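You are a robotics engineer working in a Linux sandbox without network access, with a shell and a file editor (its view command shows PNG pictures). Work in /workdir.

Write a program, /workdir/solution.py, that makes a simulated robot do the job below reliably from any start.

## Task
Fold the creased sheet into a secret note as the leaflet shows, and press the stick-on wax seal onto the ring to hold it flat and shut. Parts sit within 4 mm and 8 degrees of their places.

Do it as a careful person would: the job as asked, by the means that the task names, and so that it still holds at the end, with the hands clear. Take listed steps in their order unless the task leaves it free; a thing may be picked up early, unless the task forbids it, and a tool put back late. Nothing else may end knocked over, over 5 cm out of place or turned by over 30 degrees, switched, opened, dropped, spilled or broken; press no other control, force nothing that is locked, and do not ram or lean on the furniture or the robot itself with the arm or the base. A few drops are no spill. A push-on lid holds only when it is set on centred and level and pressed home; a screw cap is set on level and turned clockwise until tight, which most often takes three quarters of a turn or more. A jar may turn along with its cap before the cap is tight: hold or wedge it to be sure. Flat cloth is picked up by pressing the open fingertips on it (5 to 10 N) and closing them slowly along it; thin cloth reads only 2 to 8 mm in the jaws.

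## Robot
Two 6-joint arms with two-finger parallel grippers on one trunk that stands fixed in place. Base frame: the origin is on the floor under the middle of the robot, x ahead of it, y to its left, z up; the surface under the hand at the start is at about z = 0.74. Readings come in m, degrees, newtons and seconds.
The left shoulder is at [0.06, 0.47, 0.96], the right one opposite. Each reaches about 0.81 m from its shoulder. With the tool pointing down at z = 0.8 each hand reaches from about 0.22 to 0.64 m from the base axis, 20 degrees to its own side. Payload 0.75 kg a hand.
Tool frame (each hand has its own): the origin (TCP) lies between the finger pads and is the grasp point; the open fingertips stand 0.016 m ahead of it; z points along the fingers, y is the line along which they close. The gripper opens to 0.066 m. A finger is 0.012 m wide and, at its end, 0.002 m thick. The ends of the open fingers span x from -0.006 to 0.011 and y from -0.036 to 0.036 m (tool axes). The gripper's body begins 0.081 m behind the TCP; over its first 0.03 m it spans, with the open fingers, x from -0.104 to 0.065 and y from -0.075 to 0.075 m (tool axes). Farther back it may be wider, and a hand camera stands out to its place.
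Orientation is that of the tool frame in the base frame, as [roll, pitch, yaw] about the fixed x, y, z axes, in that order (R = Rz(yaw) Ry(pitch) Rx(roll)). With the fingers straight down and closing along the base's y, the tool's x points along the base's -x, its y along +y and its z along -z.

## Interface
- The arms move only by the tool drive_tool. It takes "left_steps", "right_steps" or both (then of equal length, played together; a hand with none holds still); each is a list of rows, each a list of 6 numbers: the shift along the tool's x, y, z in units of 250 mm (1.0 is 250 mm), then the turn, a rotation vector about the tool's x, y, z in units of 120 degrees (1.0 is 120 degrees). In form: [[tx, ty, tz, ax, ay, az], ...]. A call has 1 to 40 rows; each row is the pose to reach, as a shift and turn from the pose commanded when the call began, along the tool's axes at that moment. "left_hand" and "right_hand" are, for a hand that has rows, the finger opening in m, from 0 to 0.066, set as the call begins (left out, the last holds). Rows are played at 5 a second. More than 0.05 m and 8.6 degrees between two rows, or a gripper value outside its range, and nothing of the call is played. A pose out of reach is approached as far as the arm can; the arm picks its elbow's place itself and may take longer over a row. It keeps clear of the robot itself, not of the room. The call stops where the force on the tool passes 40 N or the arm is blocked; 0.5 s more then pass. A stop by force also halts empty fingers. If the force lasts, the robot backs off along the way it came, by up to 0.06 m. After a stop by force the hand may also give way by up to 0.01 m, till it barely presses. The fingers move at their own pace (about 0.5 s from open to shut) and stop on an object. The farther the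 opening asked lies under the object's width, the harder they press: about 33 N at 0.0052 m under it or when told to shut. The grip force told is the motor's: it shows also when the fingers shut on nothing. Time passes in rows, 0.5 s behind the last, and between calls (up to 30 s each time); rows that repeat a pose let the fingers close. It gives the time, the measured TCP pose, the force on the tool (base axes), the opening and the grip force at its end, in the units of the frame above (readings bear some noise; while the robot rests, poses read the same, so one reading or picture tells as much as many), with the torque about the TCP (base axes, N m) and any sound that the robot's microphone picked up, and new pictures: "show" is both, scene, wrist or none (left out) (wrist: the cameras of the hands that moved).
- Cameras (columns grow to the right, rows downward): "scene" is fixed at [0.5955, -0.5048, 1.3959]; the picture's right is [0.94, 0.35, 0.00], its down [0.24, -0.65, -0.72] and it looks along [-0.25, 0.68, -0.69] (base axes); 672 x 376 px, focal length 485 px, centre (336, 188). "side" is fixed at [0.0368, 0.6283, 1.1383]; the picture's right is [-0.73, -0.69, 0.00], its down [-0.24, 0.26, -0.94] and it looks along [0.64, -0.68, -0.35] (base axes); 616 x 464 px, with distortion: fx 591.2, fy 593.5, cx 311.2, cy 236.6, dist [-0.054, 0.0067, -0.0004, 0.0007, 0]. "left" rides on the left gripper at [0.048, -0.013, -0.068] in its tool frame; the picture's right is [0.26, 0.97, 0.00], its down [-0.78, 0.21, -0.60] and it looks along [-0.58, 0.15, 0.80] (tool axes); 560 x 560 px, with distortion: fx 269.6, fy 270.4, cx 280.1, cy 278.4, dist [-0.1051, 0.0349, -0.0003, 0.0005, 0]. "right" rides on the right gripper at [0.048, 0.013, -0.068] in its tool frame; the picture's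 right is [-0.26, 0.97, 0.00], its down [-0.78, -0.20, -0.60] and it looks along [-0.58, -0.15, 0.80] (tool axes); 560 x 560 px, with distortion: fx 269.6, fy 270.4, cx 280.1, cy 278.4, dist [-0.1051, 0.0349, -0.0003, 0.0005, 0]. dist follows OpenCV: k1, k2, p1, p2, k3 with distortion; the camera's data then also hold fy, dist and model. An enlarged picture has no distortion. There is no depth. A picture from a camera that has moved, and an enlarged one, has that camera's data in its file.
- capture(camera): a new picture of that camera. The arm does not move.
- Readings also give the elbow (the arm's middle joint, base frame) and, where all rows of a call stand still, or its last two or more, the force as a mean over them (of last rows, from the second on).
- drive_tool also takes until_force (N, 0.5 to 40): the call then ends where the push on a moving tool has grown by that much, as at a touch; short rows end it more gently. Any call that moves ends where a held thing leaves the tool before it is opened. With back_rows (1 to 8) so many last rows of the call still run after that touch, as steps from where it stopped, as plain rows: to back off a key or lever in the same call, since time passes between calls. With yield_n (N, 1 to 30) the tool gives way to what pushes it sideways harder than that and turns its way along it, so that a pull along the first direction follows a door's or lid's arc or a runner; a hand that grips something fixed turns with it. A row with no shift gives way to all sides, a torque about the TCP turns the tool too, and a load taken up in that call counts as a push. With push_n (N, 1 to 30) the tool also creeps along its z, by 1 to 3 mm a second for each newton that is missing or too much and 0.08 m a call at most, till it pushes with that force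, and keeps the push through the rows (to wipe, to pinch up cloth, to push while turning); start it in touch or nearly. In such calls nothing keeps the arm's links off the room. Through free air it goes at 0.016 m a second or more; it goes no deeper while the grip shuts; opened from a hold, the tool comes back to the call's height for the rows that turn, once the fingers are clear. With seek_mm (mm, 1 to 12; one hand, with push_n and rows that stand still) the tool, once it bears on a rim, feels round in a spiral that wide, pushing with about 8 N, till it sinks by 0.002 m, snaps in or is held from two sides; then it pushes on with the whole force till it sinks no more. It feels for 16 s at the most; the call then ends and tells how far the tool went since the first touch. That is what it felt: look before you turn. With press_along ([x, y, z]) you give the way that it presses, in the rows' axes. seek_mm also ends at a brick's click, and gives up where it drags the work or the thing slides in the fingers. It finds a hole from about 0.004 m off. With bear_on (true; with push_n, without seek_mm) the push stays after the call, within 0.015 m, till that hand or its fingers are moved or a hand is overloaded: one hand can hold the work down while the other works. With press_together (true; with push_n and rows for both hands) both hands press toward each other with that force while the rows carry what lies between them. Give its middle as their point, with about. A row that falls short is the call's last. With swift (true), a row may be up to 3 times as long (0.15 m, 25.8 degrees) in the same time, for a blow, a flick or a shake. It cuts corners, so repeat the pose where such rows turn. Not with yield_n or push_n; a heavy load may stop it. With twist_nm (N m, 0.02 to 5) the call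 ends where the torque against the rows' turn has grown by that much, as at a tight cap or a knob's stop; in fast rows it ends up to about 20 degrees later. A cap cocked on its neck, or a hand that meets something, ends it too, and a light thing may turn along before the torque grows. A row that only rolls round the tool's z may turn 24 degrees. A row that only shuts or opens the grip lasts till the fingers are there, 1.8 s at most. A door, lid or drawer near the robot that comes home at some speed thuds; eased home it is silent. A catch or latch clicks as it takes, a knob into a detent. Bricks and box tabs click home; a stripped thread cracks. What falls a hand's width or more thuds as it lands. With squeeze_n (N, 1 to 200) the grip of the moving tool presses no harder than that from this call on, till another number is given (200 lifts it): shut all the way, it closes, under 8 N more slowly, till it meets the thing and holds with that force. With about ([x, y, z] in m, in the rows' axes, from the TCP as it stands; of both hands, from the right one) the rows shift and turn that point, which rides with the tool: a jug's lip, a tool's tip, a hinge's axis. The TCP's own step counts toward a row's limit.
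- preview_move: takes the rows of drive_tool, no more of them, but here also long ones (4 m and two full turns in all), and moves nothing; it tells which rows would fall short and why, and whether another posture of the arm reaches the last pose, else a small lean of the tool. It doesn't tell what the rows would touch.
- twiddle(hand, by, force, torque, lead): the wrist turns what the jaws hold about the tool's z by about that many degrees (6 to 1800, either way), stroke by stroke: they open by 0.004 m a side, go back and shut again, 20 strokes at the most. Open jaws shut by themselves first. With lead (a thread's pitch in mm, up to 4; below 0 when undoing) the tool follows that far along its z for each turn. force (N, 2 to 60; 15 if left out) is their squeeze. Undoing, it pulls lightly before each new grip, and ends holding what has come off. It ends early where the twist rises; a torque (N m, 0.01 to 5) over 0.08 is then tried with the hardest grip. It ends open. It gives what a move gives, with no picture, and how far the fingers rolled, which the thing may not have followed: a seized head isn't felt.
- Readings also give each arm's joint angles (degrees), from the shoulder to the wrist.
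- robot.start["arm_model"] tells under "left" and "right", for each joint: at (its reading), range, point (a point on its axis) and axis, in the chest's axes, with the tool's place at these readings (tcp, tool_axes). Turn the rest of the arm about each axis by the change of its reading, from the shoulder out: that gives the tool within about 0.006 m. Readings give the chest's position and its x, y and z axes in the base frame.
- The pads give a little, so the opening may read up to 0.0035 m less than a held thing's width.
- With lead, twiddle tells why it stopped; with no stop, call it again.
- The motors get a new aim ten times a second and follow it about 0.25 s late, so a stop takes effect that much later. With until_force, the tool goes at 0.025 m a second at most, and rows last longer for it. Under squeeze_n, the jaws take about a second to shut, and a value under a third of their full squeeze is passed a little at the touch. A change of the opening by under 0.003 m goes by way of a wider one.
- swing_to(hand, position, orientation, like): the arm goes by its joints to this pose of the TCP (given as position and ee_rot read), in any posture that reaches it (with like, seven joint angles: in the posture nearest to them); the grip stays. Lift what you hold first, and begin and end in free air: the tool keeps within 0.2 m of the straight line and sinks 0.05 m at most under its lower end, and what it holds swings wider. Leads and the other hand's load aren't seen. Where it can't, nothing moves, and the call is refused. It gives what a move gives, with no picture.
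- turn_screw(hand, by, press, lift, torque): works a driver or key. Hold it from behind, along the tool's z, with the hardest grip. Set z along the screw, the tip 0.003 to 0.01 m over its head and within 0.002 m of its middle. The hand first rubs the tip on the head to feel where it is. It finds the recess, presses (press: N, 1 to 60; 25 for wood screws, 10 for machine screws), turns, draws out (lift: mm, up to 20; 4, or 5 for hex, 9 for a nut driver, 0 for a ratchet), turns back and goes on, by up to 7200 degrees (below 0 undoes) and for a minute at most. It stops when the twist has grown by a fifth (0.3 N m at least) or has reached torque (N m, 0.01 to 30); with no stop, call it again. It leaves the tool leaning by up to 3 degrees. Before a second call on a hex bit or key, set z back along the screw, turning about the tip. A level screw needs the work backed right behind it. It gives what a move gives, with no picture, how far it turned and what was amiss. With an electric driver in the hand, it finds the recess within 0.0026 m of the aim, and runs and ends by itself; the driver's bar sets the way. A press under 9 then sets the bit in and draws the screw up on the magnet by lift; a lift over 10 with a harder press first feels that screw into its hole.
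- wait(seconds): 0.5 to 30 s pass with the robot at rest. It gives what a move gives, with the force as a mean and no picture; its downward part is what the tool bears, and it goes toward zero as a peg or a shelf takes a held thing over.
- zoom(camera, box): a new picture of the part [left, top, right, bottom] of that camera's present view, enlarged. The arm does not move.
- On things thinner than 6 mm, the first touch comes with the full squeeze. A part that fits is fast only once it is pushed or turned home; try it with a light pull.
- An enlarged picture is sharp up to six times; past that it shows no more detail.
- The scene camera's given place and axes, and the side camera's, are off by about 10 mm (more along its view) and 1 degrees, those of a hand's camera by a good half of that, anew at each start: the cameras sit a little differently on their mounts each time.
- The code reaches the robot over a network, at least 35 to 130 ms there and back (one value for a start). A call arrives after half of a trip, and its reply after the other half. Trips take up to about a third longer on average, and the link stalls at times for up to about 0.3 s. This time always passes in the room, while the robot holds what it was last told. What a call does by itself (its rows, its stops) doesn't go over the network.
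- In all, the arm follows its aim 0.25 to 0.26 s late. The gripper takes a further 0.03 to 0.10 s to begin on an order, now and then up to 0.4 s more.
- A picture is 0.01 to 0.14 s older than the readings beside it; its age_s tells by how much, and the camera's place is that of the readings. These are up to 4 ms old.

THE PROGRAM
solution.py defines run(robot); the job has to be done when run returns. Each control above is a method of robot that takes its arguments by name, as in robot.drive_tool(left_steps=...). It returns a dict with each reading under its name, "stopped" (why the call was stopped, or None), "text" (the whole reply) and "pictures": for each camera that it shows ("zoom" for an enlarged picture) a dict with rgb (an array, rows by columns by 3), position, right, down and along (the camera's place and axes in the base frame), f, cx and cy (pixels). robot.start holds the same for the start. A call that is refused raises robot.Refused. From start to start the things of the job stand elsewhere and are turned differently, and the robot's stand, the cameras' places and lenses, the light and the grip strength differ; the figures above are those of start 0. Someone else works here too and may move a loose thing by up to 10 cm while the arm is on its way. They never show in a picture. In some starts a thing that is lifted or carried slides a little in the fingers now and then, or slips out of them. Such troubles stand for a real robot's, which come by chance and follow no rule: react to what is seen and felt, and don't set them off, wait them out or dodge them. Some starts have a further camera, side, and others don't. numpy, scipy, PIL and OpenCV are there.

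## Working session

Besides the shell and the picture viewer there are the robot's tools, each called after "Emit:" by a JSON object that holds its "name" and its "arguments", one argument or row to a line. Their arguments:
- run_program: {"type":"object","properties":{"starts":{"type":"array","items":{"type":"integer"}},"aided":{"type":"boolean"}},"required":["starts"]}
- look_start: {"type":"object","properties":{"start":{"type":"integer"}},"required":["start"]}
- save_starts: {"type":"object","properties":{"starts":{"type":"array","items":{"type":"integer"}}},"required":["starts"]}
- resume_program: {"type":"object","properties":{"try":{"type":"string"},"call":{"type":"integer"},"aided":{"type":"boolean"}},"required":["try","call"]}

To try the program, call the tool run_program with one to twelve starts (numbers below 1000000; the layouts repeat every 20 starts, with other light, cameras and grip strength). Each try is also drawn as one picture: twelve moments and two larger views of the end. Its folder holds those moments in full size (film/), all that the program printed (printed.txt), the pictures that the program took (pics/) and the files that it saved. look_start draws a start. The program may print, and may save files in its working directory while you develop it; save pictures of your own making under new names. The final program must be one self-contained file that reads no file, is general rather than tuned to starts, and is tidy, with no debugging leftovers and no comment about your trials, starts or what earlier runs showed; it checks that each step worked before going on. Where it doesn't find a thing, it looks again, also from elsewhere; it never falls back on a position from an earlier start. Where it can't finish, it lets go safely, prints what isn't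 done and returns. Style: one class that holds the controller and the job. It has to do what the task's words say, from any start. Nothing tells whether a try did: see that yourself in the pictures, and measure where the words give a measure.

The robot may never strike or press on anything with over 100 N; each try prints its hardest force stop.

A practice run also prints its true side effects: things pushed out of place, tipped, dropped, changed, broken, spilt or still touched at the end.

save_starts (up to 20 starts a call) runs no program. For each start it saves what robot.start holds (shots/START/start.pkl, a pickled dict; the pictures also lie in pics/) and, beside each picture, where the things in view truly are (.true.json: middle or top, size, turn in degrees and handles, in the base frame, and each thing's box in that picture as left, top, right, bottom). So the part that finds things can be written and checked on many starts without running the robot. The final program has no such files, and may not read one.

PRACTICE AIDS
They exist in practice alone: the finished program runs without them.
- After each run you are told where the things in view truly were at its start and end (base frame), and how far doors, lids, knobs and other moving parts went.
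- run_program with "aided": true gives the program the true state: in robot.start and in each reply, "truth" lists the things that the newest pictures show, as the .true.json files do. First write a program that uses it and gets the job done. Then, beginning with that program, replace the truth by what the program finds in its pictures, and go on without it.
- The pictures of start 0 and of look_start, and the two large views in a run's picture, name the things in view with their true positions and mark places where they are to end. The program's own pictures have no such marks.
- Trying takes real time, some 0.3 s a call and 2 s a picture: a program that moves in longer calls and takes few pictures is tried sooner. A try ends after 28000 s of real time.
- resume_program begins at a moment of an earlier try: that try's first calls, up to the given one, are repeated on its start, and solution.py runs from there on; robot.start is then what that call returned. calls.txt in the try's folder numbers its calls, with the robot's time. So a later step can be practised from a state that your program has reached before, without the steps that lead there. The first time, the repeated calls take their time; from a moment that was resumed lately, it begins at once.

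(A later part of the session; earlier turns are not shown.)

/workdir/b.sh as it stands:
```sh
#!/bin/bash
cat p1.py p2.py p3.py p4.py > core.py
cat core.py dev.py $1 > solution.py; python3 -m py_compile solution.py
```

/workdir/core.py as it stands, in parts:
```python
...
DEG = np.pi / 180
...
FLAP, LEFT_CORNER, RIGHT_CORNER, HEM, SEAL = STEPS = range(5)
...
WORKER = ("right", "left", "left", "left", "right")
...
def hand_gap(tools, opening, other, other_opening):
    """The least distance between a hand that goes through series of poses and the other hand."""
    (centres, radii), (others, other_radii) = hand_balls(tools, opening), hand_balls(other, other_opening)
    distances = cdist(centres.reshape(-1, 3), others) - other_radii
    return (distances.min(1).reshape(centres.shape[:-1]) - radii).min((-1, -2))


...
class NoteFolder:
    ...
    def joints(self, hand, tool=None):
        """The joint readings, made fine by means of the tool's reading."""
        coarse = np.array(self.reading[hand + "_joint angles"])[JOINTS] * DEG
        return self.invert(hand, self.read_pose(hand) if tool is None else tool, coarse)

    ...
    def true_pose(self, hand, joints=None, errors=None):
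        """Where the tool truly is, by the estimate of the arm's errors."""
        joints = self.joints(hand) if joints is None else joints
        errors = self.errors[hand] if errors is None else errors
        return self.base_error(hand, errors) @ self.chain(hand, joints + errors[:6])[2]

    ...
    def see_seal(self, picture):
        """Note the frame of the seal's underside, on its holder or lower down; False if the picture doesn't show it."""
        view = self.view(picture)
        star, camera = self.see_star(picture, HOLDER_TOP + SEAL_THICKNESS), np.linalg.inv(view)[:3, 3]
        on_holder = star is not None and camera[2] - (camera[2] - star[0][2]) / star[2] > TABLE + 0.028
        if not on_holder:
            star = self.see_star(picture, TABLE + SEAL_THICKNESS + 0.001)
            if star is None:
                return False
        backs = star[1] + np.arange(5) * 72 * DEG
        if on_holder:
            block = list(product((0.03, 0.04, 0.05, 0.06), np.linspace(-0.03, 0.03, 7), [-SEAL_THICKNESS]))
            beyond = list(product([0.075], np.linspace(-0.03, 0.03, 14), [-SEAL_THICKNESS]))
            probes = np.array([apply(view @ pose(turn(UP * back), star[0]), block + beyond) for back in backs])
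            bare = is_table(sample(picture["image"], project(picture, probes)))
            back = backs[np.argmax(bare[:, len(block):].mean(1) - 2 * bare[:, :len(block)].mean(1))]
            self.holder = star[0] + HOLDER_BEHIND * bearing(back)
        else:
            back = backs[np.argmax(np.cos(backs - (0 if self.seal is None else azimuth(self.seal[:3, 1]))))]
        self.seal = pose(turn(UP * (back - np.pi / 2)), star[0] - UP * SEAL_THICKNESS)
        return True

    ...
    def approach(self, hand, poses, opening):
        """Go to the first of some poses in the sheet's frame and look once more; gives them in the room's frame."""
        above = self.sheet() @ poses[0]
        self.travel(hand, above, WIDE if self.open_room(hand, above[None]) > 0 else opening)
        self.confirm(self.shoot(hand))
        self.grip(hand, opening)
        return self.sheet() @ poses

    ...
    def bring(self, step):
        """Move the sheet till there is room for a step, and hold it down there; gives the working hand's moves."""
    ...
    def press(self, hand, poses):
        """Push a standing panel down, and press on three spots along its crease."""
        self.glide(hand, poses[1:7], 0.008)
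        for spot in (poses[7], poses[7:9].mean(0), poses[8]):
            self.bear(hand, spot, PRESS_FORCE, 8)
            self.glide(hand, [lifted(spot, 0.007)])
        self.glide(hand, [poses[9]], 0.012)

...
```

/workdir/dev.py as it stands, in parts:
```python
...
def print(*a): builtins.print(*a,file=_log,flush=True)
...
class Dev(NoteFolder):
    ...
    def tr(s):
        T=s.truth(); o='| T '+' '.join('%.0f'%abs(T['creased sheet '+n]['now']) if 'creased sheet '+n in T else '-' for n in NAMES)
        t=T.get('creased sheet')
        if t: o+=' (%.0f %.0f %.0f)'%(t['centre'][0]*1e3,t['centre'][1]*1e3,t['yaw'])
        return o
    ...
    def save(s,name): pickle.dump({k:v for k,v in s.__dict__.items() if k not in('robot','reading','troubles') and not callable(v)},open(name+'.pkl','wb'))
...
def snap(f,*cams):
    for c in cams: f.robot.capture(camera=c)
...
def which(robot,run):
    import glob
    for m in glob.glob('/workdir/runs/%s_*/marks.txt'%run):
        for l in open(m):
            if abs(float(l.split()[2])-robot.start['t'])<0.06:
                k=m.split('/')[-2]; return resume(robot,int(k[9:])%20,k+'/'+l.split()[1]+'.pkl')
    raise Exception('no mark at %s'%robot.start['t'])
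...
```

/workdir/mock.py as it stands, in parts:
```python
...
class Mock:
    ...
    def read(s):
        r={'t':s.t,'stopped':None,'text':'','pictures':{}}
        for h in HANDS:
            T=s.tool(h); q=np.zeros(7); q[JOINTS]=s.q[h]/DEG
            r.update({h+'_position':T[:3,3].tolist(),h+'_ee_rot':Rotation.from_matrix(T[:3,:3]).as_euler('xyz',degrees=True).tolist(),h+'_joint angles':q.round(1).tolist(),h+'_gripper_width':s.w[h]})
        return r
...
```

```bash
cd /workdir && sed -n 76,112p runs/055_start216/log.txt | cut -c1-330; echo; sed -n 1,20p runs/055_start215/log.txt | cut -c1-330
```

```text
t802 locate 152/0 E [173. 163. 163.  19.] [341. -17.  -4.] | T 174 162 162 20 (339 -13 -4)
  confirm right 158/0 sur 4 d [1.1 0.1 0. ]
t821 bring 3 margin 20.0 | T 180 180 162 20 (337 -16 -3)
  confirm left 147/0 sur 17 d [2.2 4.3 0. ]
t843 fold 3 | T 180 180 162 82 (340 -21 -3)
  views [('147/9', [173.0, 162.0, 161.0, 81.0]), ('175/17', [171.0, 164.0, 163.0, 82.0]), ('131/12', [172.0, 163.0, 162.0, 81.0])]
t862 locate 131/12 E [172. 164. 163.  81.] [340. -25.  -3.] | T 174 162 162 82 (340 -22 -3)
  confirm right 149/12 sur 4 d [-0.   0.1  0. ]
t882 bring 3 margin 20.0 | T 180 180 162 82 (339 -22 -3)
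  confirm left 142/1 sur 8 d [ 1.   3.7 -0. ]
!! t897 settle RuntimeError('the left hand was stopped: stopped in row 2 (right hand): the force on the tool passed its limit at 40 N (the readings are from after the stop); the commanded pose is now the measured on | T 179 176 162 154 (340 -29 -3) ['stops so far: 1, the hardest at 40 N', 'stopped in row 2 (right hand): the forc
  views [('149/6', [174.0, 163.0, 161.0, 97.0]), ('182/10', [171.0, 163.0, 163.0, 88.0]), ('158/8', [171.0, 163.0, 162.0, 88.0])]
  new lay, surprise 1737 158/8 E [174. 163. 161.  97.] [323. -31.  -4.] | T 174 162 162 88 (338 -36 -5)
t924 locate 158/8 E [171. 163. 163.  88.] [338. -39.  -5.] | T 174 162 162 88 (338 -36 -5)
  confirm right 150/9 sur 3 d [-0.4  0.2  0. ]
t944 bring 3 margin 20.0 | T 180 180 162 87 (337 -37 -4)
  confirm left 156/4 sur 3 d [-0.1  3.4 -0. ]
!! t951 fold RuntimeError('the left hand was stopped: stopped in row 3 (right hand): the force on the tool passed its limit at 40 N (the readings are from after the stop); the commanded pose is now the measured on | T 179 176 162 86 (338 -42 -5) ['stops so far: 2, the hardest at 40 N', 'stopped in row 3 (right hand): the force o
t969 locate 158/6 E [172. 165. 163.  86.] [338. -44.  -4.] | T 174 162 162 86 (338 -43 -4)
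  confirm right 150/9 sur 10 d [-0.1  1.1  0. ]
t990 bring 3 margin 20.0 | T 180 180 162 86 (338 -43 -4)
  confirm left 152/3 sur 5 d [-0.1  3.7 -0. ]
!! t1003 settle RuntimeError('the left hand was stopped: stopped in row 2 (right hand): the force on the tool passed its limit at 40 N (the readings are from after the stop); the commanded pose is now the measured on | T 179 176 162 158 (339 -48 -4) ['stops so far: 3, the hardest at 40 N', 'stopped in row 2 (right hand): the for
  views [('159/12', [174.0, 162.0, 161.0, 93.0]), ('178/3', [171.0, 164.0, 163.0, 92.0]), ('194/6', [172.0, 164.0, 163.0, 91.0])]
  new lay, surprise 319 194/6 E [174. 163. 161.  93.] [337. -58.  -5.] | T 174 162 161 92 (337 -55 -5)
t1030 locate 194/6 E [173. 163. 162.  92.] [337. -57.  -5.] | T 174 162 161 92 (337 -55 -5)
  confirm right 80/0 sur 1 d [-0.1  0.1  0. ]
t1048 bring 3 margin 19.9 | T 180 162 161 91 (336 -56 -5)
  confirm left 106/12 sur 3 d [ 0.8  2.1 -0. ]
t1087 fold 3 | T 180 162 162 171 (336 -56 -5)
  views [('160/0', [175.0, 165.0, 164.0, 171.0]), ('113/0', [172.0, 164.0, 165.0, 171.0]), ('122/4', [173.0, 164.0, 163.0, 171.0])]
t1106 locate 122/4 E [173. 164. 164. 171.] [336. -58.  -5.] | T 177 162 162 170 (336 -56 -5)
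  confirm left 128/2 sur 9 d [ 0.   0.3 -0.1]
t1124 drag [362. -62.  -5.] | T 177 162 162 171 (350 -64 -5)
t1128 locate 159/0 E [174. 165. 164. 170.] [350. -65.  -5.] | T 177 162 162 171 (350 -64 -5)
  confirm left 130/0 sur 8 d [-1.   0.9 -0.1]
t1143 drag [362.  -46.   -5.3] | T 177 162 162 171 (356 -42 -6)

t18 locate 173/0 E [17. 15. 15. 20.] [413. 183. 104.] | T 18 16 16 20 (408 175 105)
t48 calibrate left n7 fingers 5 far [568. -80.] near/left [180. 390.] E [17. 16. 16. 20.] [413. 185. 106.] | T 18 16 16 20 (408 175 105)
t77 calibrate right n13 fingers 5 far [ 564. -120.] near/left [176. 380.] E [17. 16. 16. 20.] [411. 180. 106.] | T 18 16 16 20 (408 175 105)
t80 find_seal [ 387.8 -153.7  -87.4] z785 holder [ 419.8 -152.2] | TS [0.382, -0.158, 0.787] -88.0 0 
t80 plan_turn left fold 0 skew -0 [314.  178.  105.6] -> [362. 114.   0.] 
  confirm left 81/0 sur 1 d [-0.1  0.   0. ]
t108 drag [314.  178.  105.6] | T 17 16 16 19 (320 175 105)
t108 turn_sheet [362. 114.   0.] -> [314.  178.  105.6] fold None | T 17 16 16 19 (320 175 105)
t111 locate 193/0 E [17. 16. 16. 19.] [322. 179. 106.] | T 17 16 16 19 (320 175 105)
t111 plan_turn left fold 0 skew -0 [321.8 179.1 106.3] -> [338.  98.   0.] 
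  confirm left 176/1 sur 1 d [-0.3  0.3 -0.2]
!! t124 turn_sheet RuntimeError('the left hand was stopped: stopped in row 1 (left hand): the force on the tool passed its limit at 40 N (the readings are from after the stop); the commanded pose is now the measured one | T 31 16 16 19 (308 167 107) ['stops so far: 1, the hardest at 40 N', 'stopped in row 1 (left hand): the forc
  views [('174/0', [18.0, 16.0, 16.0, 19.0]), ('180/0', [19.0, 16.0, 16.0, 19.0]), ('178/0', [18.0, 15.0, 16.0, 19.0])]
  new lay, surprise 493 178/0 E [19. 16. 16. 19.] [310. 172. 107.] | T 19 16 16 19 (309 167 107)
t146 locate 178/0 E [19. 16. 16. 19.] [310. 172. 107.] | T 19 16 16 19 (309 167 107)
t146 plan_turn left fold 0 skew -0 [310.5 171.7 107.4] -> [338.  98.   0.] 
  confirm left 146/0 sur 2 d [-0.1  0.1 -0. ]
t177 turn_sheet [338.  98.   0.] -> [338.  98.   0.] fold 0 | T 49 16 16 19 (337 114 -2)
  views [('164/0', [49.0, 17.0, 16.0, 19.0]), ('194/1', [50.0, 16.0, 17.0, 19.0]), ('193/0', [50.0, 17.0, 17.0, 19.0])]
t197 locate 193/0 E [50. 16. 17. 19.] [339. 117.  -1.] | T 49 16 16 19 (337 114 -2)
```

```bash
cd /workdir && awk '{ if ($0 ~ /./) print }' runs/055_start216/calls.txt | head -3; grep -n "" runs/055_start216/calls.txt | awk -F'[ \t]+' '{print}' | grep -E " (88[0-9]|89[0-9]|94[0-9]|95[0-2])\.[0-9]" | cut -c1-200
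```

```text
1 1.8 s drive_tool
2 2.5 s swing_to
3 7.0 s drive_tool
426:426 880.4 s drive_tool
427:427 882.1 s drive_tool
428:428 886.9 s drive_tool
429:429 887.0 s capture
430:430 888.7 s drive_tool
431:431 892.7 s drive_tool
432:432 894.0 s drive_tool
433:433 895.0 s drive_tool
434:434 896.0 s drive_tool
435:435 897.4 s drive_tool
436:436 899.2 s drive_tool
454:454 941.0 s drive_tool
455:455 942.0 s drive_tool
456:456 943.9 s drive_tool
457:457 948.7 s drive_tool
458:458 948.7 s capture
459:459 950.9 s drive_tool
460:460 952.7 s drive_tool
```

View /workdir/runs/055_start216/film/09_974s.png

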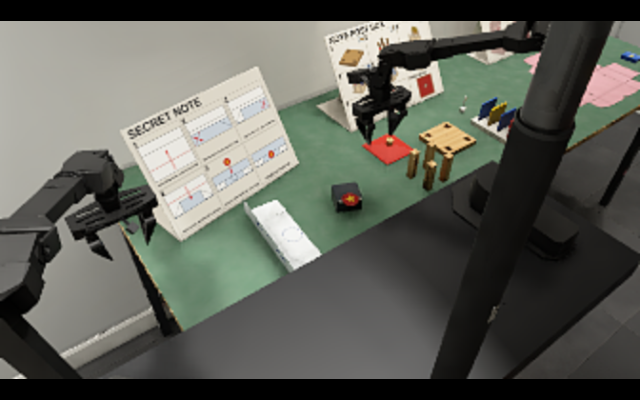

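```bash
cd /workdir && cat runs/055_start216/marks.txt | tail -8; sed -n 415,436p runs/055_start216/calls.txt; ls runs/055_start216/pics | tail -60 | head -40; cat ex10.py; cat exlib.py | head -40
```

```text
MARK f3_779 778.6
MARK f3_862 862.2
MARK f3_924 924.1
MARK f3_969 968.8
MARK f3_1030 1029.7
MARK seal_1106 1105.9
MARK seal_1223 1223.4
MARK seal_1347 1347.0
415 853.0 s capture
416 858.1 s drive_tool
417 858.2 s capture
418 862.2 s drive_tool
419 862.3 s capture
420 870.1 s drive_tool
421 872.0 s drive_tool
422 875.9 s drive_tool
423 875.9 s capture
424 877.6 s drive_tool
425 879.4 s drive_tool
426 880.4 s drive_tool
427 882.1 s drive_tool
428 886.9 s drive_tool
429 887.0 s capture
430 888.7 s drive_tool
431 892.7 s drive_tool
432 894.0 s drive_tool
433 895.0 s drive_tool
434 896.0 s drive_tool
435 897.4 s drive_tool
436 899.2 s drive_tool
590_left.json
590_left.png
592_left.json
592_left.png
595_left.json
595_left.png
604_left.json
604_left.png
606_left.json
606_left.png
618_left.json
618_left.png
620_left.json
620_left.png
625_right.json
625_right.png
627_right.json
627_right.png
630_right.json
630_right.png
632_right.json
632_right.png
634_right.json
634_right.png
656_left.json
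656_left.png
659_left.json
659_left.png
662_left.json
662_left.png
664_left.json
664_left.png
673_left.json
673_left.png
675_left.json
675_left.png
682_right.json
682_right.png
684_right.json
684_right.png

class Drop(Dev):
    dropped=False
    def carry_seal(s):
        if s.dropped: return Dev.carry_seal(s)
        s.dropped=True; real=s.play
        def play(hand,aims):
            s.play=real; k=max(1,int(len(aims)*s.share)); n=max(1,len(aims)//12)
            real(hand,aims[:k]); s.opening[hand]=0.05
            try: real(hand,aims[k-1:k+n])
            finally: s.opening[hand]=0; print('DROP share %.2f'%s.share,s.ts())
            s.robot.wait(seconds=1)
            s.reading=s.robot.drive_tool(right_steps=[[0,0,-0.08,0,0,0]]*2,right_hand=0.05); s.reading=s.robot.drive_tool(right_steps=[[0]*6]*2,right_hand=0)
            raise RuntimeError('dropped')
        s.play=play; Dev.carry_seal(s)
def run(robot):
    f=Drop(robot); f.share=np.random.default_rng(int(abs(robot.start['left_position'][0])*1e5)).uniform(0.08,0.97)
    try: f.run(); print('END t%.0f'%f.reading['t'],f.tr(),f.ts())
    except Exception: print(traceback.format_exc()[-900:]); raise
NAMES=('front flap','left corner','right corner','hem')
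def hold(f,h,X,Y,back,lean,heading,F=8):
    H=f.sheet()@tip_at((X,Y,0),attitude(heading*DEG,lean*DEG,back*DEG))
    f.travel(h,lifted(H,0.015),**{h+'_hand':0}); f.settle(h,lifted(H,0.005),0.0015); f.bear(h,H,F); print('hold',f.tip(h),f.joints(h)/DEG)
def fold(f,h,k,along,r,reach,skew,facing,spots,inward=0,spat=True):
    other='left' if h=='right' else 'right'
    ang=lambda:abs(f.truth()['creased sheet '+NAMES[k]]['now'])
    def where(): t=f.truth()['creased sheet']; return '%s %s a%.1f'%(t['centre'][:2],t['yaw'],ang())
    f.lay['now'][3]=np.pi if k!=FLAP else f.lay['now'][3]
    C=f.crease(k); back=-np.pi/2+skew*DEG
    def S(a,lean): return C@tip_at((along,-r*np.cos(a*DEG),r*np.sin(a*DEG)),attitude(back+facing*np.pi/2,lean*DEG,back),facing*WIDE/2)
    a0=max(ang()-10,7); T1=S(a0,45); T0=pose(position=C[:3,:3]@bearing(back)*reach)@T1
    arc=[S(a,max(25,63-a)) for a in (20,40,60,80,100,120,140,160)]
    print('gap',hand_gap([T0,T1]+arc,WIDE,f.true_pose(other),0))
    if spat:
      f.travel(h,lifted(T0,0.005),**{h+'_hand':WIDE}); f.settle(h,T0,0.0015); print(where(),f.joints(h)/DEG); snap(f,h)
      f.glide(h,[T1],0.006); print('in',where()); f.glide(h,arc[:3],0.006); print('60',where()); f.glide(h,arc[3:],0.006); print('160',where()); snap(f,h)
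      f.glide(h,arc[-2:1:-2],0.012); f.glide(h,[lifted(f.true_pose(h),0.05)],0.012); print('stands',where())
    def P(al,r,a,lean,z=0): return C@tip_at((al,-r*np.cos(a*DEG),r*np.sin(a*DEG)+z),attitude(-np.pi/2+inward*np.pi,lean*DEG,-np.pi/2))
    a0=min(ang()-35,120); al=spots[0]
    push=[P(al,r-(r-0.018)*t,a0+(160-a0)*t,22-10*t) for t in np.linspace(0,1,6)]
    print('gap',hand_gap(push+[P(al,0.01,180,10) for al in spots],0,f.true_pose(other),0))
    f.travel(h,push[0],**{h+'_hand':0}); f.glide(h,push[1:],0.008); print('pushed',where())
    for al in spots:
        f.glide(h,[P(al,0.01,180,10,0.005)],0.008); f.settle(h,P(al,0.01,180,10,0.004),0.001); w1=where()
        f.bear(h,P(al,0.01,180,10,0.001),12,0,8); print(al,'tip',apply(np.linalg.inv(C)@f.true_pose(h),(TIP_SIDE,0,TIP_AHEAD))*1e3,f.reading[h+'_contact_force'],w1,where())
        f.glide(h,[P(al,0.01,180,10,0.008)],0.008)
    f.glide(h,[lifted(f.true_pose(h),0.05)],0.012); f.st('done'); f.lay['now'][3+k]=ang()*DEG
def stars(picture, view, height):
    image=picture["rgb"].astype("f4")
    red,green,blue=image.transpose(2,0,1)
    yellow=(green>1.5*blue+10)&(red>0.9*green)&(green>0.62*red)
    wax=(red>1.7*green+5)&(red>1.6*blue)
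    count,labels,stats,centres=cv2.connectedComponentsWithStats(yellow.astype("u1"))
    out=[]
    camera=np.linalg.inv(view)
    for i in range(1,count):
        if stats[i,4]<15: continue
        ray=camera[:3,:3]@rays(picture,centres[i]); 
        if ray[2]>-0.2: continue
```

```bash
cd /workdir && cat > ex11.py <<'E'

def watch(f):
    real=f.play
    def play(hand,aims):
        try: real(hand,aims)
        finally:
            r=f.reading
            print('t%.1f'%r['t'],hand,'FL',r['left_contact_force'],'FR',r['right_contact_force'],'R',f.true_pose('right')[:3,3]*1e3,'L',f.true_pose('left')[:3,3]*1e3,'jR',f.joints('right')/DEG,'gap %.0f'%(1e3*hand_gap(f.true_pose('left')[None],f.opening['left'],f.true_pose('right'),f.opening['right'])),f.tr())
    f.play=play
def run(robot):
    f=which(robot,'055'); watch(f)
    print('holder',f.holder)
    try:
        hand, moves = WORKER[HEM], f.bring(HEM)
        print('R pose',f.true_pose('right').round(3).tolist(), f.reading['right_elbow'])
        snap(f,'scene','right')
        for k in range(3):
            f.reading=robot.wait(seconds=3); print('wait',f.reading['right_contact_force'],f.true_pose('right')[:3,3]*1e3,f.tr())
        poses=f.approach(hand,moves[0],0); snap(f,'scene','right')
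        f.press(hand,poses)
    except Exception as e: print(repr(e)[:300])
    snap(f,'scene','right','left')
E
./b.sh ex11.py
```

```text
(no output)
```

Emit:
{"name": "resume_program", "arguments": {
  "try": "055_start216",
  "call": 419,
  "aided": true
}}

```text
start 216: the program crashed; ended at 862 s after 0 calls; force stops 0; side effects: none; picture: runs/056_start216/film.png
truly, at the start (base frame, m): creased sheet middle [0.364, 0.035, 0.74], turned -91.0 degrees; stick-on wax seal middle [0.319, -0.23, 0.787], turned -114.0 degrees; creased sheet front flap middle [0.289, 0.037, 0.75], turned to 17.8 degrees (shut 180.0, open 0.0); creased sheet hem middle [0.436, 0.034, 0.749], turned to 19.9 degrees (shut 180.0, open 0.0); creased sheet left corner middle [0.274, 0.155, 0.751], turned to -16.0 degrees (shut -180.0, open 0.0); creased sheet right corner middle [0.269, -0.08, 0.751], turned to -16.0 degrees (shut -180.0, open 0.0); seal holder middle [0.348, -0.243, 0.762], turned -114.0 degrees; leaflet middle [0.614, -0.008, 0.873], turned -79.0 degrees; grooved post middle [0.33, -0.465, 0.785], turned -180.0 degrees; grooved post middle [0.265, -0.465, 0.785], turned 0.0 degrees; grooved post middle [0.33, -0.53, 0.785], turned -90.0 degrees; grooved post middle [0.265, -0.53, 0.785], turned -90.0 degrees; post box roof middle [0.46, -0.495, 0.765], turned -90.0 degrees
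truly, at the end (base frame, m): creased sheet middle [0.34, -0.022, 0.74], turned -3.0 degrees; stick-on wax seal middle [0.319, -0.23, 0.787], turned -114.0 degrees; creased sheet hem middle [0.343, 0.029, 0.768], turned to 81.6 degrees (shut 180.0, open 0.0); creased sheet front flap middle [0.339, -0.037, 0.744], turned to 174.1 degrees (shut 180.0, open 0.0); creased sheet right corner middle [0.435, -0.048, 0.749], turned to -161.7 degrees (shut -180.0, open 0.0); creased sheet left corner middle [0.243, -0.036, 0.749], turned to -162.3 degrees (shut -180.0, open 0.0); seal holder middle [0.348, -0.243, 0.762], turned -114.0 degrees; grooved post middle [0.33, -0.465, 0.785], turned -180.0 degrees; grooved post middle [0.265, -0.465, 0.785], turned 0.0 degrees; leaflet middle [0.614, -0.008, 0.873], turned -79.0 degrees; grooved post middle [0.33, -0.53, 0.785], turned -90.0 degrees; grooved post middle [0.265, -0.53, 0.785], turned -90.0 degrees; post box roof middle [0.46, -0.495, 0.765], turned -90.0 degrees; post box base middle [0.385, -0.67, 0.75], turned -90.0 degrees
truly, parts that move: creased sheet front flap turns from 180 (shut) to 0 (open) degrees: 17.8 at the start, 16.7 to 180.1 on the way, 174.1 at the end; creased sheet hem turns from 180 (shut) to 0 (open) degrees: 19.9 at the start, 16.8 to 164.1 on the way, 81.6 at the end; creased sheet left corner turns from -180 (shut) to 0 (open) degrees: -16 at the start, -180.1 to -16 on the way, -162.3 at the end; creased sheet right corner turns from -180 (shut) to 0 (open) degrees: -16 at the start, -180.1 to -16 on the way, -161.7 at the end
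Traceback (most recent call last):
  File "solution.py", line 1582, in run
    f=which(robot,'055'); watch(f)
  File "solution.py", line 1565, in which
    raise Exception('no mark at %s'%robot.start['t'])
Exception: no mark at 862.3
```

```bash
cd /workdir && sed -i "s/robot.start\['t'\])<0.06/robot.start['t'])<0.16/" dev.py && ./b.sh ex11.py && tail -25 solution.py
```

```text
    def push(h,t,*a):
        NoteFolder.push(f,h,t,*a); print('   push',h,(f.true_pose(h)-t)[:3,3]*1e3,f.reading[h+'_contact_force'])
    f.settle=settle; f.push=push

def watch(f):
    real=f.play
    def play(hand,aims):
        try: real(hand,aims)
        finally:
            r=f.reading
            print('t%.1f'%r['t'],hand,'FL',r['left_contact_force'],'FR',r['right_contact_force'],'R',f.true_pose('right')[:3,3]*1e3,'L',f.true_pose('left')[:3,3]*1e3,'jR',f.joints('right')/DEG,'gap %.0f'%(1e3*hand_gap(f.true_pose('left')[None],f.opening['left'],f.true_pose('right'),f.opening['right'])),f.tr())
    f.play=play
def run(robot):
    f=which(robot,'055'); watch(f)
    print('holder',f.holder)
    try:
        hand, moves = WORKER[HEM], f.bring(HEM)
        print('R pose',f.true_pose('right').round(3).tolist(), f.reading['right_elbow'])
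        snap(f,'scene','right')
        for k in range(3):
            f.reading=robot.wait(seconds=3); print('wait',f.reading['right_contact_force'],f.true_pose('right')[:3,3]*1e3,f.tr())
        poses=f.approach(hand,moves[0],0); snap(f,'scene','right')
        f.press(hand,poses)
    except Exception as e: print(repr(e)[:300])
    snap(f,'scene','right','left')
```

Emit:
{"name": "resume_program", "arguments": {
  "try": "055_start216",
  "call": 419,
  "aided": true
}}

```text
start 216: the program ran to its end; ended at 927 s after 39 calls; force stops 0; side effects: wj note flap is still touched; wj note left is still touched; picture: runs/057_start216/film.png
truly, at the start (base frame, m): creased sheet middle [0.364, 0.035, 0.74], turned -91.0 degrees; stick-on wax seal middle [0.319, -0.23, 0.787], turned -114.0 degrees; creased sheet front flap middle [0.289, 0.037, 0.75], turned to 17.8 degrees (shut 180.0, open 0.0); creased sheet hem middle [0.436, 0.034, 0.749], turned to 19.9 degrees (shut 180.0, open 0.0); creased sheet left corner middle [0.274, 0.155, 0.751], turned to -16.0 degrees (shut -180.0, open 0.0); creased sheet right corner middle [0.269, -0.08, 0.751], turned to -16.0 degrees (shut -180.0, open 0.0); seal holder middle [0.348, -0.243, 0.762], turned -114.0 degrees; leaflet middle [0.614, -0.008, 0.873], turned -79.0 degrees; grooved post middle [0.33, -0.465, 0.785], turned -180.0 degrees; grooved post middle [0.265, -0.465, 0.785], turned 0.0 degrees; grooved post middle [0.33, -0.53, 0.785], turned -90.0 degrees; grooved post middle [0.265, -0.53, 0.785], turned -90.0 degrees; post box roof middle [0.46, -0.495, 0.765], turned -90.0 degrees
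truly, at the end (base frame, m): creased sheet middle [0.344, -0.027, 0.74], turned -2.0 degrees; stick-on wax seal middle [0.319, -0.23, 0.787], turned -114.0 degrees; creased sheet left corner middle [0.248, -0.044, 0.741], turned to -180.1 degrees (shut -180.0, open 0.0); creased sheet hem middle [0.345, 0.01, 0.767], turned to 109.7 degrees (shut 180.0, open 0.0); creased sheet front flap middle [0.343, -0.042, 0.741], turned to 180.1 degrees (shut 180.0, open 0.0); creased sheet right corner middle [0.439, -0.05, 0.746], turned to -162.1 degrees (shut -180.0, open 0.0); seal holder middle [0.348, -0.243, 0.762], turned -114.0 degrees; leaflet middle [0.614, -0.008, 0.873], turned -79.0 degrees; grooved post middle [0.265, -0.465, 0.785], turned 0.0 degrees; grooved post middle [0.33, -0.465, 0.785], turned -180.0 degrees
truly, parts that move: creased sheet front flap turns from 180 (shut) to 0 (open) degrees: 17.8 at the start, 17.8 to 180.1 on the way, 180.1 at the end; creased sheet hem turns from 180 (shut) to 0 (open) degrees: 19.9 at the start, 19.9 to 180.1 on the way, 109.7 at the end; creased sheet left corner turns from -180 (shut) to 0 (open) degrees: -16 at the start, -180.1 to -16 on the way, -180.1 at the end; creased sheet right corner turns from -180 (shut) to 0 (open) degrees: -16 at the start, -179.8 to -16 on the way, -162.1 at the end
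```

```bash
cd /workdir && cut -c1-260 runs/057_start216/log.txt; ls runs/057_start216/pics
```

```text
resumed E [172. 164. 163.  81.] [340. -25.  -3.] | T 174 162 162 82 (340 -22 -3)
holder [ 0.3 -0.2  0.8]
t869.8 left FL [6.3, -4.3, -0.3] FR [2.4, 1.8, -0.3] R [ 319.9 -310.6  962.7] L [318.7 309.  960.9] jR [ 29.1  -7.2 117.    6.7  69.9  28.6] gap 461 | T 174 162 162 82 (340 -22 -3)
t873.6 right FL [5.1, -3.9, -0.6] FR [1.4, 1.3, 3.6] R [246.4 -59.8 803.6] L [318.1 309.8 960.9] jR [ 48.4  30.  109.5  64.7  43.7   5.3] gap 299 | T 174 162 162 82 (340 -22 -3)
  confirm right 150/12 sur 4 d [-0.   0.3  0.1]
t875.5 right FL [5.4, -3.6, 0.2] FR [-0.8, -0.4, 2.2] R [246.7 -60.1 802.6] L [317.9 310.  960.8] jR [ 48.3  30.  109.7  65.   43.4   5.3] gap 300 | T 174 162 162 82 (340 -22 -3)
t877.3 right FL [4.2, -2.7, -0.3] FR [-2.8, -5.9, 4.3] R [245.3 -60.4 759.4] L [317.8 310.1 960.8] jR [ 48.3  36.6 109.1  70.7  40.9  -2.7] gap 314 | T 174 174 162 82 (340 -22 -3)
t878.3 right FL [4.5, -3.1, -0.3] FR [-1.3, -2.0, 3.4] R [247.4 -58.7 759.9] L [317.7 310.2 960.8] jR [ 48.3  36.6 109.   71.5  40.4  -2.7] gap 313 | T 174 174 162 82 (340 -22 -3)
t879.2 right FL [4.9, -2.7, -0.3] FR [-3.3, -3.6, 4.1] R [246.4 -59.9 758. ] L [317.6 310.2 960.8] jR [ 48.4  36.8 109.   70.9  40.5  -2.4] gap 314 | T 174 178 162 82 (340 -22 -3)
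t881.0 right FL [4.3, -1.7, -1.3] FR [-2.0, 2.3, 17.6] R [247.  -61.6 754.7] L [317.4 310.2 960.6] jR [ 48.7  36.8 109.   69.5  39.4  -3.8] gap 315 | T 180 180 162 82 (340 -23 -3)
t881 bring 3 margin 20.0 | T 180 180 162 82 (340 -23 -3)
R pose [[-0.945, 0.096, -0.312, 0.247], [-0.08, 0.858, 0.508, -0.062], [0.316, 0.505, -0.803, 0.755], [0.0, 0.0, 0.0, 1.0]] [0.2098, -0.2994, 1.1658]
wait [-1.6, 1.0, 15.6] [247.3 -62.8 754.7] | T 180 180 162 82 (340 -25 -3)
wait [0.4, 2.9, 11.9] [247.9 -64.3 754.7] | T 180 180 162 81 (341 -26 -3)
wait [-0.7, 2.0, 12.6] [248.9 -65.6 754.3] | T 180 180 162 81 (342 -27 -3)
t896.6 left FL [1.3, -1.1, 2.9] FR [-3.9, -11.3, 30.9] R [249.8 -66.2 754.6] L [343.   64.6 831.6] jR [ 48.   36.6 109.4  69.   39.6  -4. ] gap 98 | T 180 180 162 81 (343 -28 -3)
  confirm left 132/5 sur 7 d [-2.8  6.8 -0. ]
t898.4 left FL [-1.5, 1.1, 1.7] FR [-0.7, 0.7, 14.6] R [250.  -66.1 754.6] L [342.9  65.6 829.7] jR [ 48.   36.6 109.3  68.8  39.7  -3.8] gap 96 | T 180 180 162 81 (343 -28 -3)
t902.5 left FL [-3.7, 6.0, 2.9] FR [-0.4, 0.8, 13.6] R [251.  -66.6 754.6] L [344.3   5.7 762.1] jR [ 47.8  36.6 109.3  68.7  39.7  -3.8] gap 37 | T 180 180 162 161 (344 -29 -3)
t903.8 left FL [-5.9, 8.7, 2.8] FR [-3.5, -11.6, 30.2] R [251.2 -66.7 754.6] L [369.8  12.4 762. ] jR [ 47.8  36.6 109.3  68.7  39.7  -3.8] gap 61 | T 180 180 162 152 (344 -29 -3)
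t904.8 left FL [-5.8, 7.8, 3.5] FR [-0.8, 0.0, 14.3] R [251.3 -66.8 754.6] L [370.3  11.9 761.1] jR [ 47.8  36.6 109.3  68.8  39.7  -3.8] gap 61 | T 180 180 162 154 (344 -29 -3)
t905.8 left FL [-5.4, 6.8, 3.1] FR [-0.4, 0.8, 15.2] R [251.4 -66.9 754.6] L [369.8  11.8 760.7] jR [ 47.8  36.6 109.3  68.8  39.7  -3.8] gap 61 | T 180 180 162 156 (344 -29 -3)
t909.1 left FL [-1.4, 3.9, 29.1] FR [-3.9, -14.0, 32.6] R [251.4 -66.9 754.5] L [368.1  13.6 757.4] jR [ 47.8  36.6 109.3  68.8  39.7  -3.9] gap 59 | T 180 180 180 180 (344 -29 -3)
t910.1 left FL [5.6, -6.9, -5.7] FR [-0.6, -0.7, 15.1] R [251.3 -67.  754.6] L [368.8  10.3 761.4] jR [ 47.8  36.6 109.3  68.7  39.7  -3.9] gap 59 | T 180 180 163 157 (344 -29 -3)
t911.2 left FL [6.0, -7.2, -4.1] FR [-3.1, -12.9, 33.4] R [251.4 -67.  754.6] L [344.1  14.5 759.8] jR [ 47.8  36.6 109.3  68.7  39.7  -3.8] gap 42 | T 180 180 162 159 (344 -29 -3)
t912.2 left FL [-5.7, 7.4, 3.4] FR [-0.3, -2.4, 16.1] R [251.5 -67.1 754.6] L [344.1  13.9 759.6] jR [ 47.7  36.6 109.3  68.7  39.7  -3.9] gap 42 | T 180 180 162 160 (344 -29 -3)
t913.2 left FL [-4.5, 6.1, 2.2] FR [-1.4, -0.9, 16.0] R [251.2 -67.3 754.7] L [344.5  14.  759.6] jR [ 47.8  36.5 109.5  68.8  39.7  -3.9] gap 43 | T 180 180 162 160 (344 -29 -3)
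t916.5 left FL [-0.2, 0.7, 29.7] FR [-3.7, -11.8, 31.3] R [251.3 -67.2 754.6] L [344.3  16.4 757.4] jR [ 47.8  36.5 109.5  68.9  39.6  -4. ] gap 43 | T 180 180 180 180 (344 -28 -2)
t917.5 left FL [0.3, -1.3, -4.5] FR [-1.9, -0.9, 16.2] R [251.2 -67.2 754.7] L [347.3  12.1 764.2] jR [ 47.8  36.6 109.4  68.8  39.7  -3.9] gap 43 | T 180 180 163 149 (344 -28 -2)
t918.8 left FL [6.1, -9.5, -6.4] FR [-0.8, -0.4, 15.4] R [251.3 -67.3 754.7] L [320.   15.4 760.9] jR [ 47.7  36.6 109.4  68.8  39.7  -3.9] gap 27 | T 180 180 162 155 (344 -28 -2)
t919.8 left FL [-5.9, 7.0, 3.4] FR [-0.7, -1.5, 15.4] R [251.4 -67.3 754.7] L [322.6  11.9 760.7] jR [ 47.7  36.6 109.4  68.8  39.7  -3.9] gap 26 | T 180 180 162 160 (344 -28 -2)
t920.9 left FL [5.8, -9.4, -4.8] FR [-0.1, 0.4, 13.1] R [251.4 -67.4 754.7] L [321.2  14.6 759.8] jR [ 47.8  36.5 109.5  68.8  39.6  -4. ] gap 27 | T 180 180 162 160 (345 -28 -2)
t924.2 left FL [-3.4, 7.5, 33.1] FR [-5.0, -13.2, 33.1] R [251.  -67.  754.6] L [318.7  18.2 757.3] jR [ 47.8  36.6 109.4  68.9  39.6  -3.9] gap 28 | T 180 180 180 180 (344 -27 -2)
t925.3 left FL [4.2, -6.4, -5.0] FR [-1.1, -0.9, 15.1] R [250.9 -67.1 754.7] L [321.   12.9 766.6] jR [ 47.8  36.6 109.4  68.8  39.7  -3.9] gap 26 | T 180 180 163 145 (344 -27 -2)
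t926.7 left FL [1.1, -1.5, -6.0] FR [-0.1, 1.1, 12.7] R [251.  -67.1 754.7] L [318.6  13.9 806.9] jR [ 47.8  36.6 109.4  68.8  39.7  -3.9] gap 37 | T 180 180 162 110 (344 -27 -2)
472_left.json
472_left.png
476_right.json
476_right.png
482_scene.json
482_scene.png
483_right.json
483_right.png
488_left.json
488_left.png
490_scene.json
490_scene.png
491_right.json
491_right.png
509_scene.json
509_scene.png
510_right.json
510_right.png
511_left.json
511_left.png
```

```bash
cd /workdir/runs/057_start216/pics && python3 -c "
from PIL import Image
ims=[Image.open(n).convert('RGB') for n in ('490_scene.png','491_right.png','488_left.png')]
W=sum(i.width for i in ims); o=Image.new('RGB',(W,560)); x=0
for i in ims: o.paste(i,(x,0)); x+=i.width
o.save('/tmp/m.png')"
```

```text
(no output)
```

View /tmp/m.png

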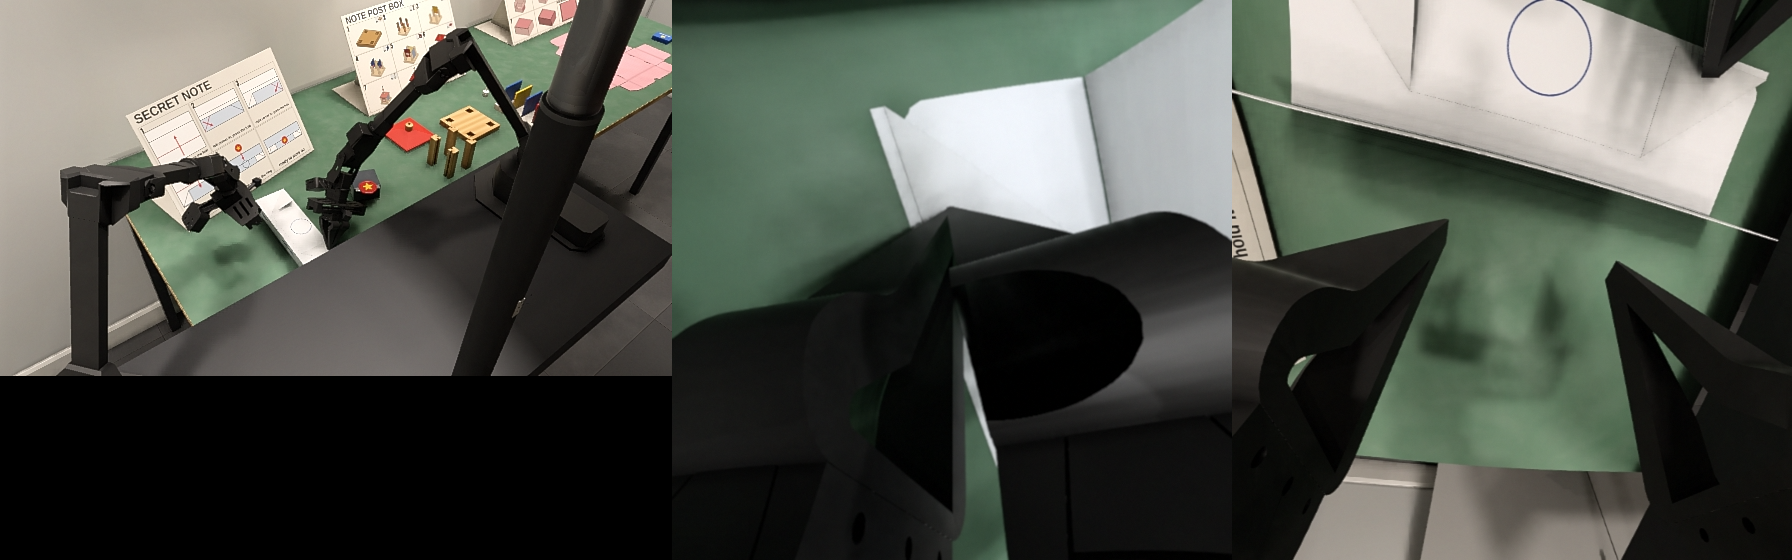

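```bash
cd /workdir && mkdir -p old/v057 && cp p1.py p2.py p3.py p4.py core.py old/v057/ && python3 - <<'E'
s=open('p3.py').read()
a="""        if on_holder:
            block = list("""
b="""        if on_holder and self.seal_home is None:
            block = list("""
assert s.count(a)==1
open('p3.py','w').write(s.replace(a,b))
E
./b.sh ex10.py && sed -n '/def see_seal/,/return True/p' core.py; grep -n "DROP\|find_seal\|pick_seal\|set_seal\|END" runs/055_start208/log.txt | cut -c1-200; cat runs/055_start208/marks.txt | tail -4
```

```text
    def see_seal(self, picture):
        """Note the frame of the seal's underside, on its holder or lower down; False if the picture doesn't show it."""
        view = self.view(picture)
        star, camera = self.see_star(picture, HOLDER_TOP + SEAL_THICKNESS), np.linalg.inv(view)[:3, 3]
        on_holder = star is not None and camera[2] - (camera[2] - star[0][2]) / star[2] > TABLE + 0.028
        if not on_holder:
            star = self.see_star(picture, TABLE + SEAL_THICKNESS + 0.001)
            if star is None:
                return False
        backs = star[1] + np.arange(5) * 72 * DEG
        if on_holder and self.seal_home is None:
            block = list(product((0.03, 0.04, 0.05, 0.06), np.linspace(-0.03, 0.03, 7), [-SEAL_THICKNESS]))
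            beyond = list(product([0.075], np.linspace(-0.03, 0.03, 14), [-SEAL_THICKNESS]))
            probes = np.array([apply(view @ pose(turn(UP * back), star[0]), block + beyond) for back in backs])
            bare = is_table(sample(picture["image"], project(picture, probes)))
            back = backs[np.argmax(bare[:, len(block):].mean(1) - 2 * bare[:, :len(block)].mean(1))]
            self.holder = star[0] + HOLDER_BEHIND * bearing(back)
        else:
            back = backs[np.argmax(np.cos(backs - (0 if self.seal is None else azimuth(self.seal[:3, 1]))))]
        self.seal = pose(turn(UP * (back - np.pi / 2)), star[0] - UP * SEAL_THICKNESS)
        return True
4:t80 find_seal [ 418.5 -132.5  -60.8] z785 holder [ 446.4 -116.9] | TS [0.417, -0.134, 0.787] -61.0 0 
67:t760 find_seal [ 419.2 -134.5  -61.1] z785 holder [ 447.2 -119. ] | TS [0.417, -0.134, 0.787] -61.0 0 
68:t780 pick_seal [ 418.5 -133.9  -61. ] w 0.0445 | TS [0.418, -0.133, 0.805] -61.0 0 
69:DROP share 0.13 | TS [0.409, -0.115, 0.787] -53.0 0
77:t849 find_seal [ 411.8 -115.9 -124.9] z785 holder [ 438.  -134.2] | TS [0.409, -0.115, 0.787] -53.0 0 
78:t865 pick_seal [ 411.3 -114.7 -124.9] w 0.0442 | TS [0.411, -0.115, 0.805] -54.0 0 
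90:t907 set_seal ring [  1.  -17.    1.5] grasp [  0.1   0.8 -93.9] | TS [0.351, 0.018, 0.743] 70.0 2 | T 180 180 180 180 (351 37 -3)
97:END t972 | T 180 180 180 180 (349 34 -2) | TS [0.348, 0.016, 0.744] 71.0 2
MARK f3_632 632.0
MARK seal_720 720.4
MARK seal_822 821.8
MARK seal_955 955.0
```

Emit:
{"name": "run_program", "arguments": {
  "starts": [208],
  "aided": true
}}

```text
start 208: the program ran to its end; ended at 1076 s after 569 calls; force stops 0; side effects: none; picture: runs/058_start208/film.png
truly, at the start (base frame, m): creased sheet middle [0.427, 0.132, 0.74], turned -112.0 degrees; stick-on wax seal middle [0.417, -0.134, 0.787], turned -61.0 degrees; creased sheet left corner middle [0.384, 0.276, 0.751], turned to -16.0 degrees (shut -180.0, open 0.0); seal holder middle [0.444, -0.119, 0.762], turned -61.0 degrees; creased sheet front flap middle [0.357, 0.16, 0.75], turned to 17.9 degrees (shut 180.0, open 0.0); grooved post middle [0.315, -0.315, 0.785], turned 0.0 degrees; grooved post middle [0.38, -0.315, 0.785], turned 180.0 degrees; creased sheet right corner middle [0.297, 0.058, 0.751], turned to -16.0 degrees (shut -180.0, open 0.0); creased sheet hem middle [0.494, 0.106, 0.749], turned to 20.0 degrees (shut 180.0, open 0.0); leaflet middle [0.674, 0.102, 0.873], turned -83.0 degrees; grooved post middle [0.315, -0.38, 0.785], turned -90.0 degrees; grooved post middle [0.38, -0.38, 0.785], turned -90.0 degrees; post box roof middle [0.51, -0.345, 0.765], turned -90.0 degrees
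truly, at the end (base frame, m): creased sheet middle [0.355, 0.038, 0.74], turned 1.0 degrees; stick-on wax seal middle [0.354, 0.02, 0.744], turned 0.0 degrees; grooved post middle [0.315, -0.315, 0.785], turned 0.0 degrees; grooved post middle [0.38, -0.315, 0.785], turned 180.0 degrees; grooved post middle [0.315, -0.38, 0.785], turned -90.0 degrees; grooved post middle [0.38, -0.38, 0.785], turned -90.0 degrees; post box roof middle [0.51, -0.345, 0.765], turned -90.0 degrees; seal holder middle [0.444, -0.119, 0.762], turned -61.0 degrees; post box base middle [0.435, -0.52, 0.75], turned -90.0 degrees; creased sheet hem middle [0.355, 0.058, 0.742], turned to 180.0 degrees (shut 180.0, open 0.0); creased sheet front flap middle [0.356, 0.024, 0.741], turned to 180.0 degrees (shut 180.0, open 0.0); creased sheet left corner middle [0.26, 0.017, 0.741], turned to -179.8 degrees (shut -180.0, open 0.0); creased sheet right corner middle [0.451, 0.019, 0.741], turned to -179.8 degrees (shut -180.0, open 0.0); leaflet middle [0.674, 0.102, 0.873], turned -83.0 degrees; slotted wall middle [0.328, -0.705, 0.783], turned -90.0 degrees; plywood wall middle [0.366, -0.705, 0.783], turned -90.0 degrees
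truly, parts that move: creased sheet left corner turns from -180 (shut) to 0 (open) degrees: -16 at the start, -180.1 to -16 on the way, -179.8 at the end; creased sheet front flap turns from 180 (shut) to 0 (open) degrees: 17.9 at the start, 17.9 to 180.1 on the way, 180 at the end; creased sheet right corner turns from -180 (shut) to 0 (open) degrees: -16 at the start, -180.1 to -15.9 on the way, -179.8 at the end; creased sheet hem turns from 180 (shut) to 0 (open) degrees: 20 at the start, 20 to 180.1 on the way, 180 at the end
```

```bash
cd /workdir && grep -n "DROP\|find_seal\|pick_seal\|set_seal\|END\|!!" runs/058_start208/log.txt | cut -c1-200; ./b.sh && cp core.py solution.py && mkdir -p old/v058 && cp p1.py p2.py p3.py p4.py core.py old/v058/ && awk 'length>120' solution.py | wc -l; python3 -m pyflakes solution.py 2>&1 | head; grep -n "open(\|truth\|pickle\|print(" solution.py
```

```text
4:t80 find_seal [ 418.6 -131.8  -61.1] z785 holder [ 446.7 -116.3] | TS [0.417, -0.134, 0.787] -61.0 0 
67:t795 find_seal [ 416.9 -133.6  -61.2] z785 holder [ 444.9 -118.2] | TS [0.417, -0.134, 0.787] -61.0 0 
68:!! t808 settle RuntimeError('the right hand does not get to its place') | T 180 180 180 180 (358 42 -3) []
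78:t882 find_seal [ 416.7 -133.7  -61.4] z785 holder [ 444.8 -118.3] | TS [0.417, -0.134, 0.787] -61.0 0 
79:t901 pick_seal [ 416.5 -132.8  -61.2] w 0.0447 | TS [0.417, -0.134, 0.806] -61.0 0 
80:DROP share 0.13 | TS [0.408, -0.117, 0.787] -53.0 0
81:!! t908 glide RuntimeError('dropped') | T 180 180 180 180 (358 25 -1) []
88:t967 find_seal [ 407.9 -117.2  -53.3] z785 holder [ 444.5 -117.4] | TS [0.408, -0.117, 0.787] -53.0 0 
89:t983 pick_seal [ 407.5 -116.3  -53. ] w 0.0447 | TS [0.406, -0.116, 0.806] -53.0 2 
97:t1007 set_seal ring [  1.2 -17.3   1.5] grasp [ -0.3   2.5 -90.1] | TS [0.354, 0.023, 0.743] -1.0 2 | T 180 180 180 180 (356 41 -1)
104:END t1076 | T 180 180 180 180 (355 38 1) | TS [0.354, 0.02, 0.744] 0.0 2
0
python3.13: No module named pyflakes
1467:            print(f"Not done: {', '.join(STEP_NAMES[step:])} ({trouble}).")
1471:            print(f"The hands may not be clear ({trouble}).")
```

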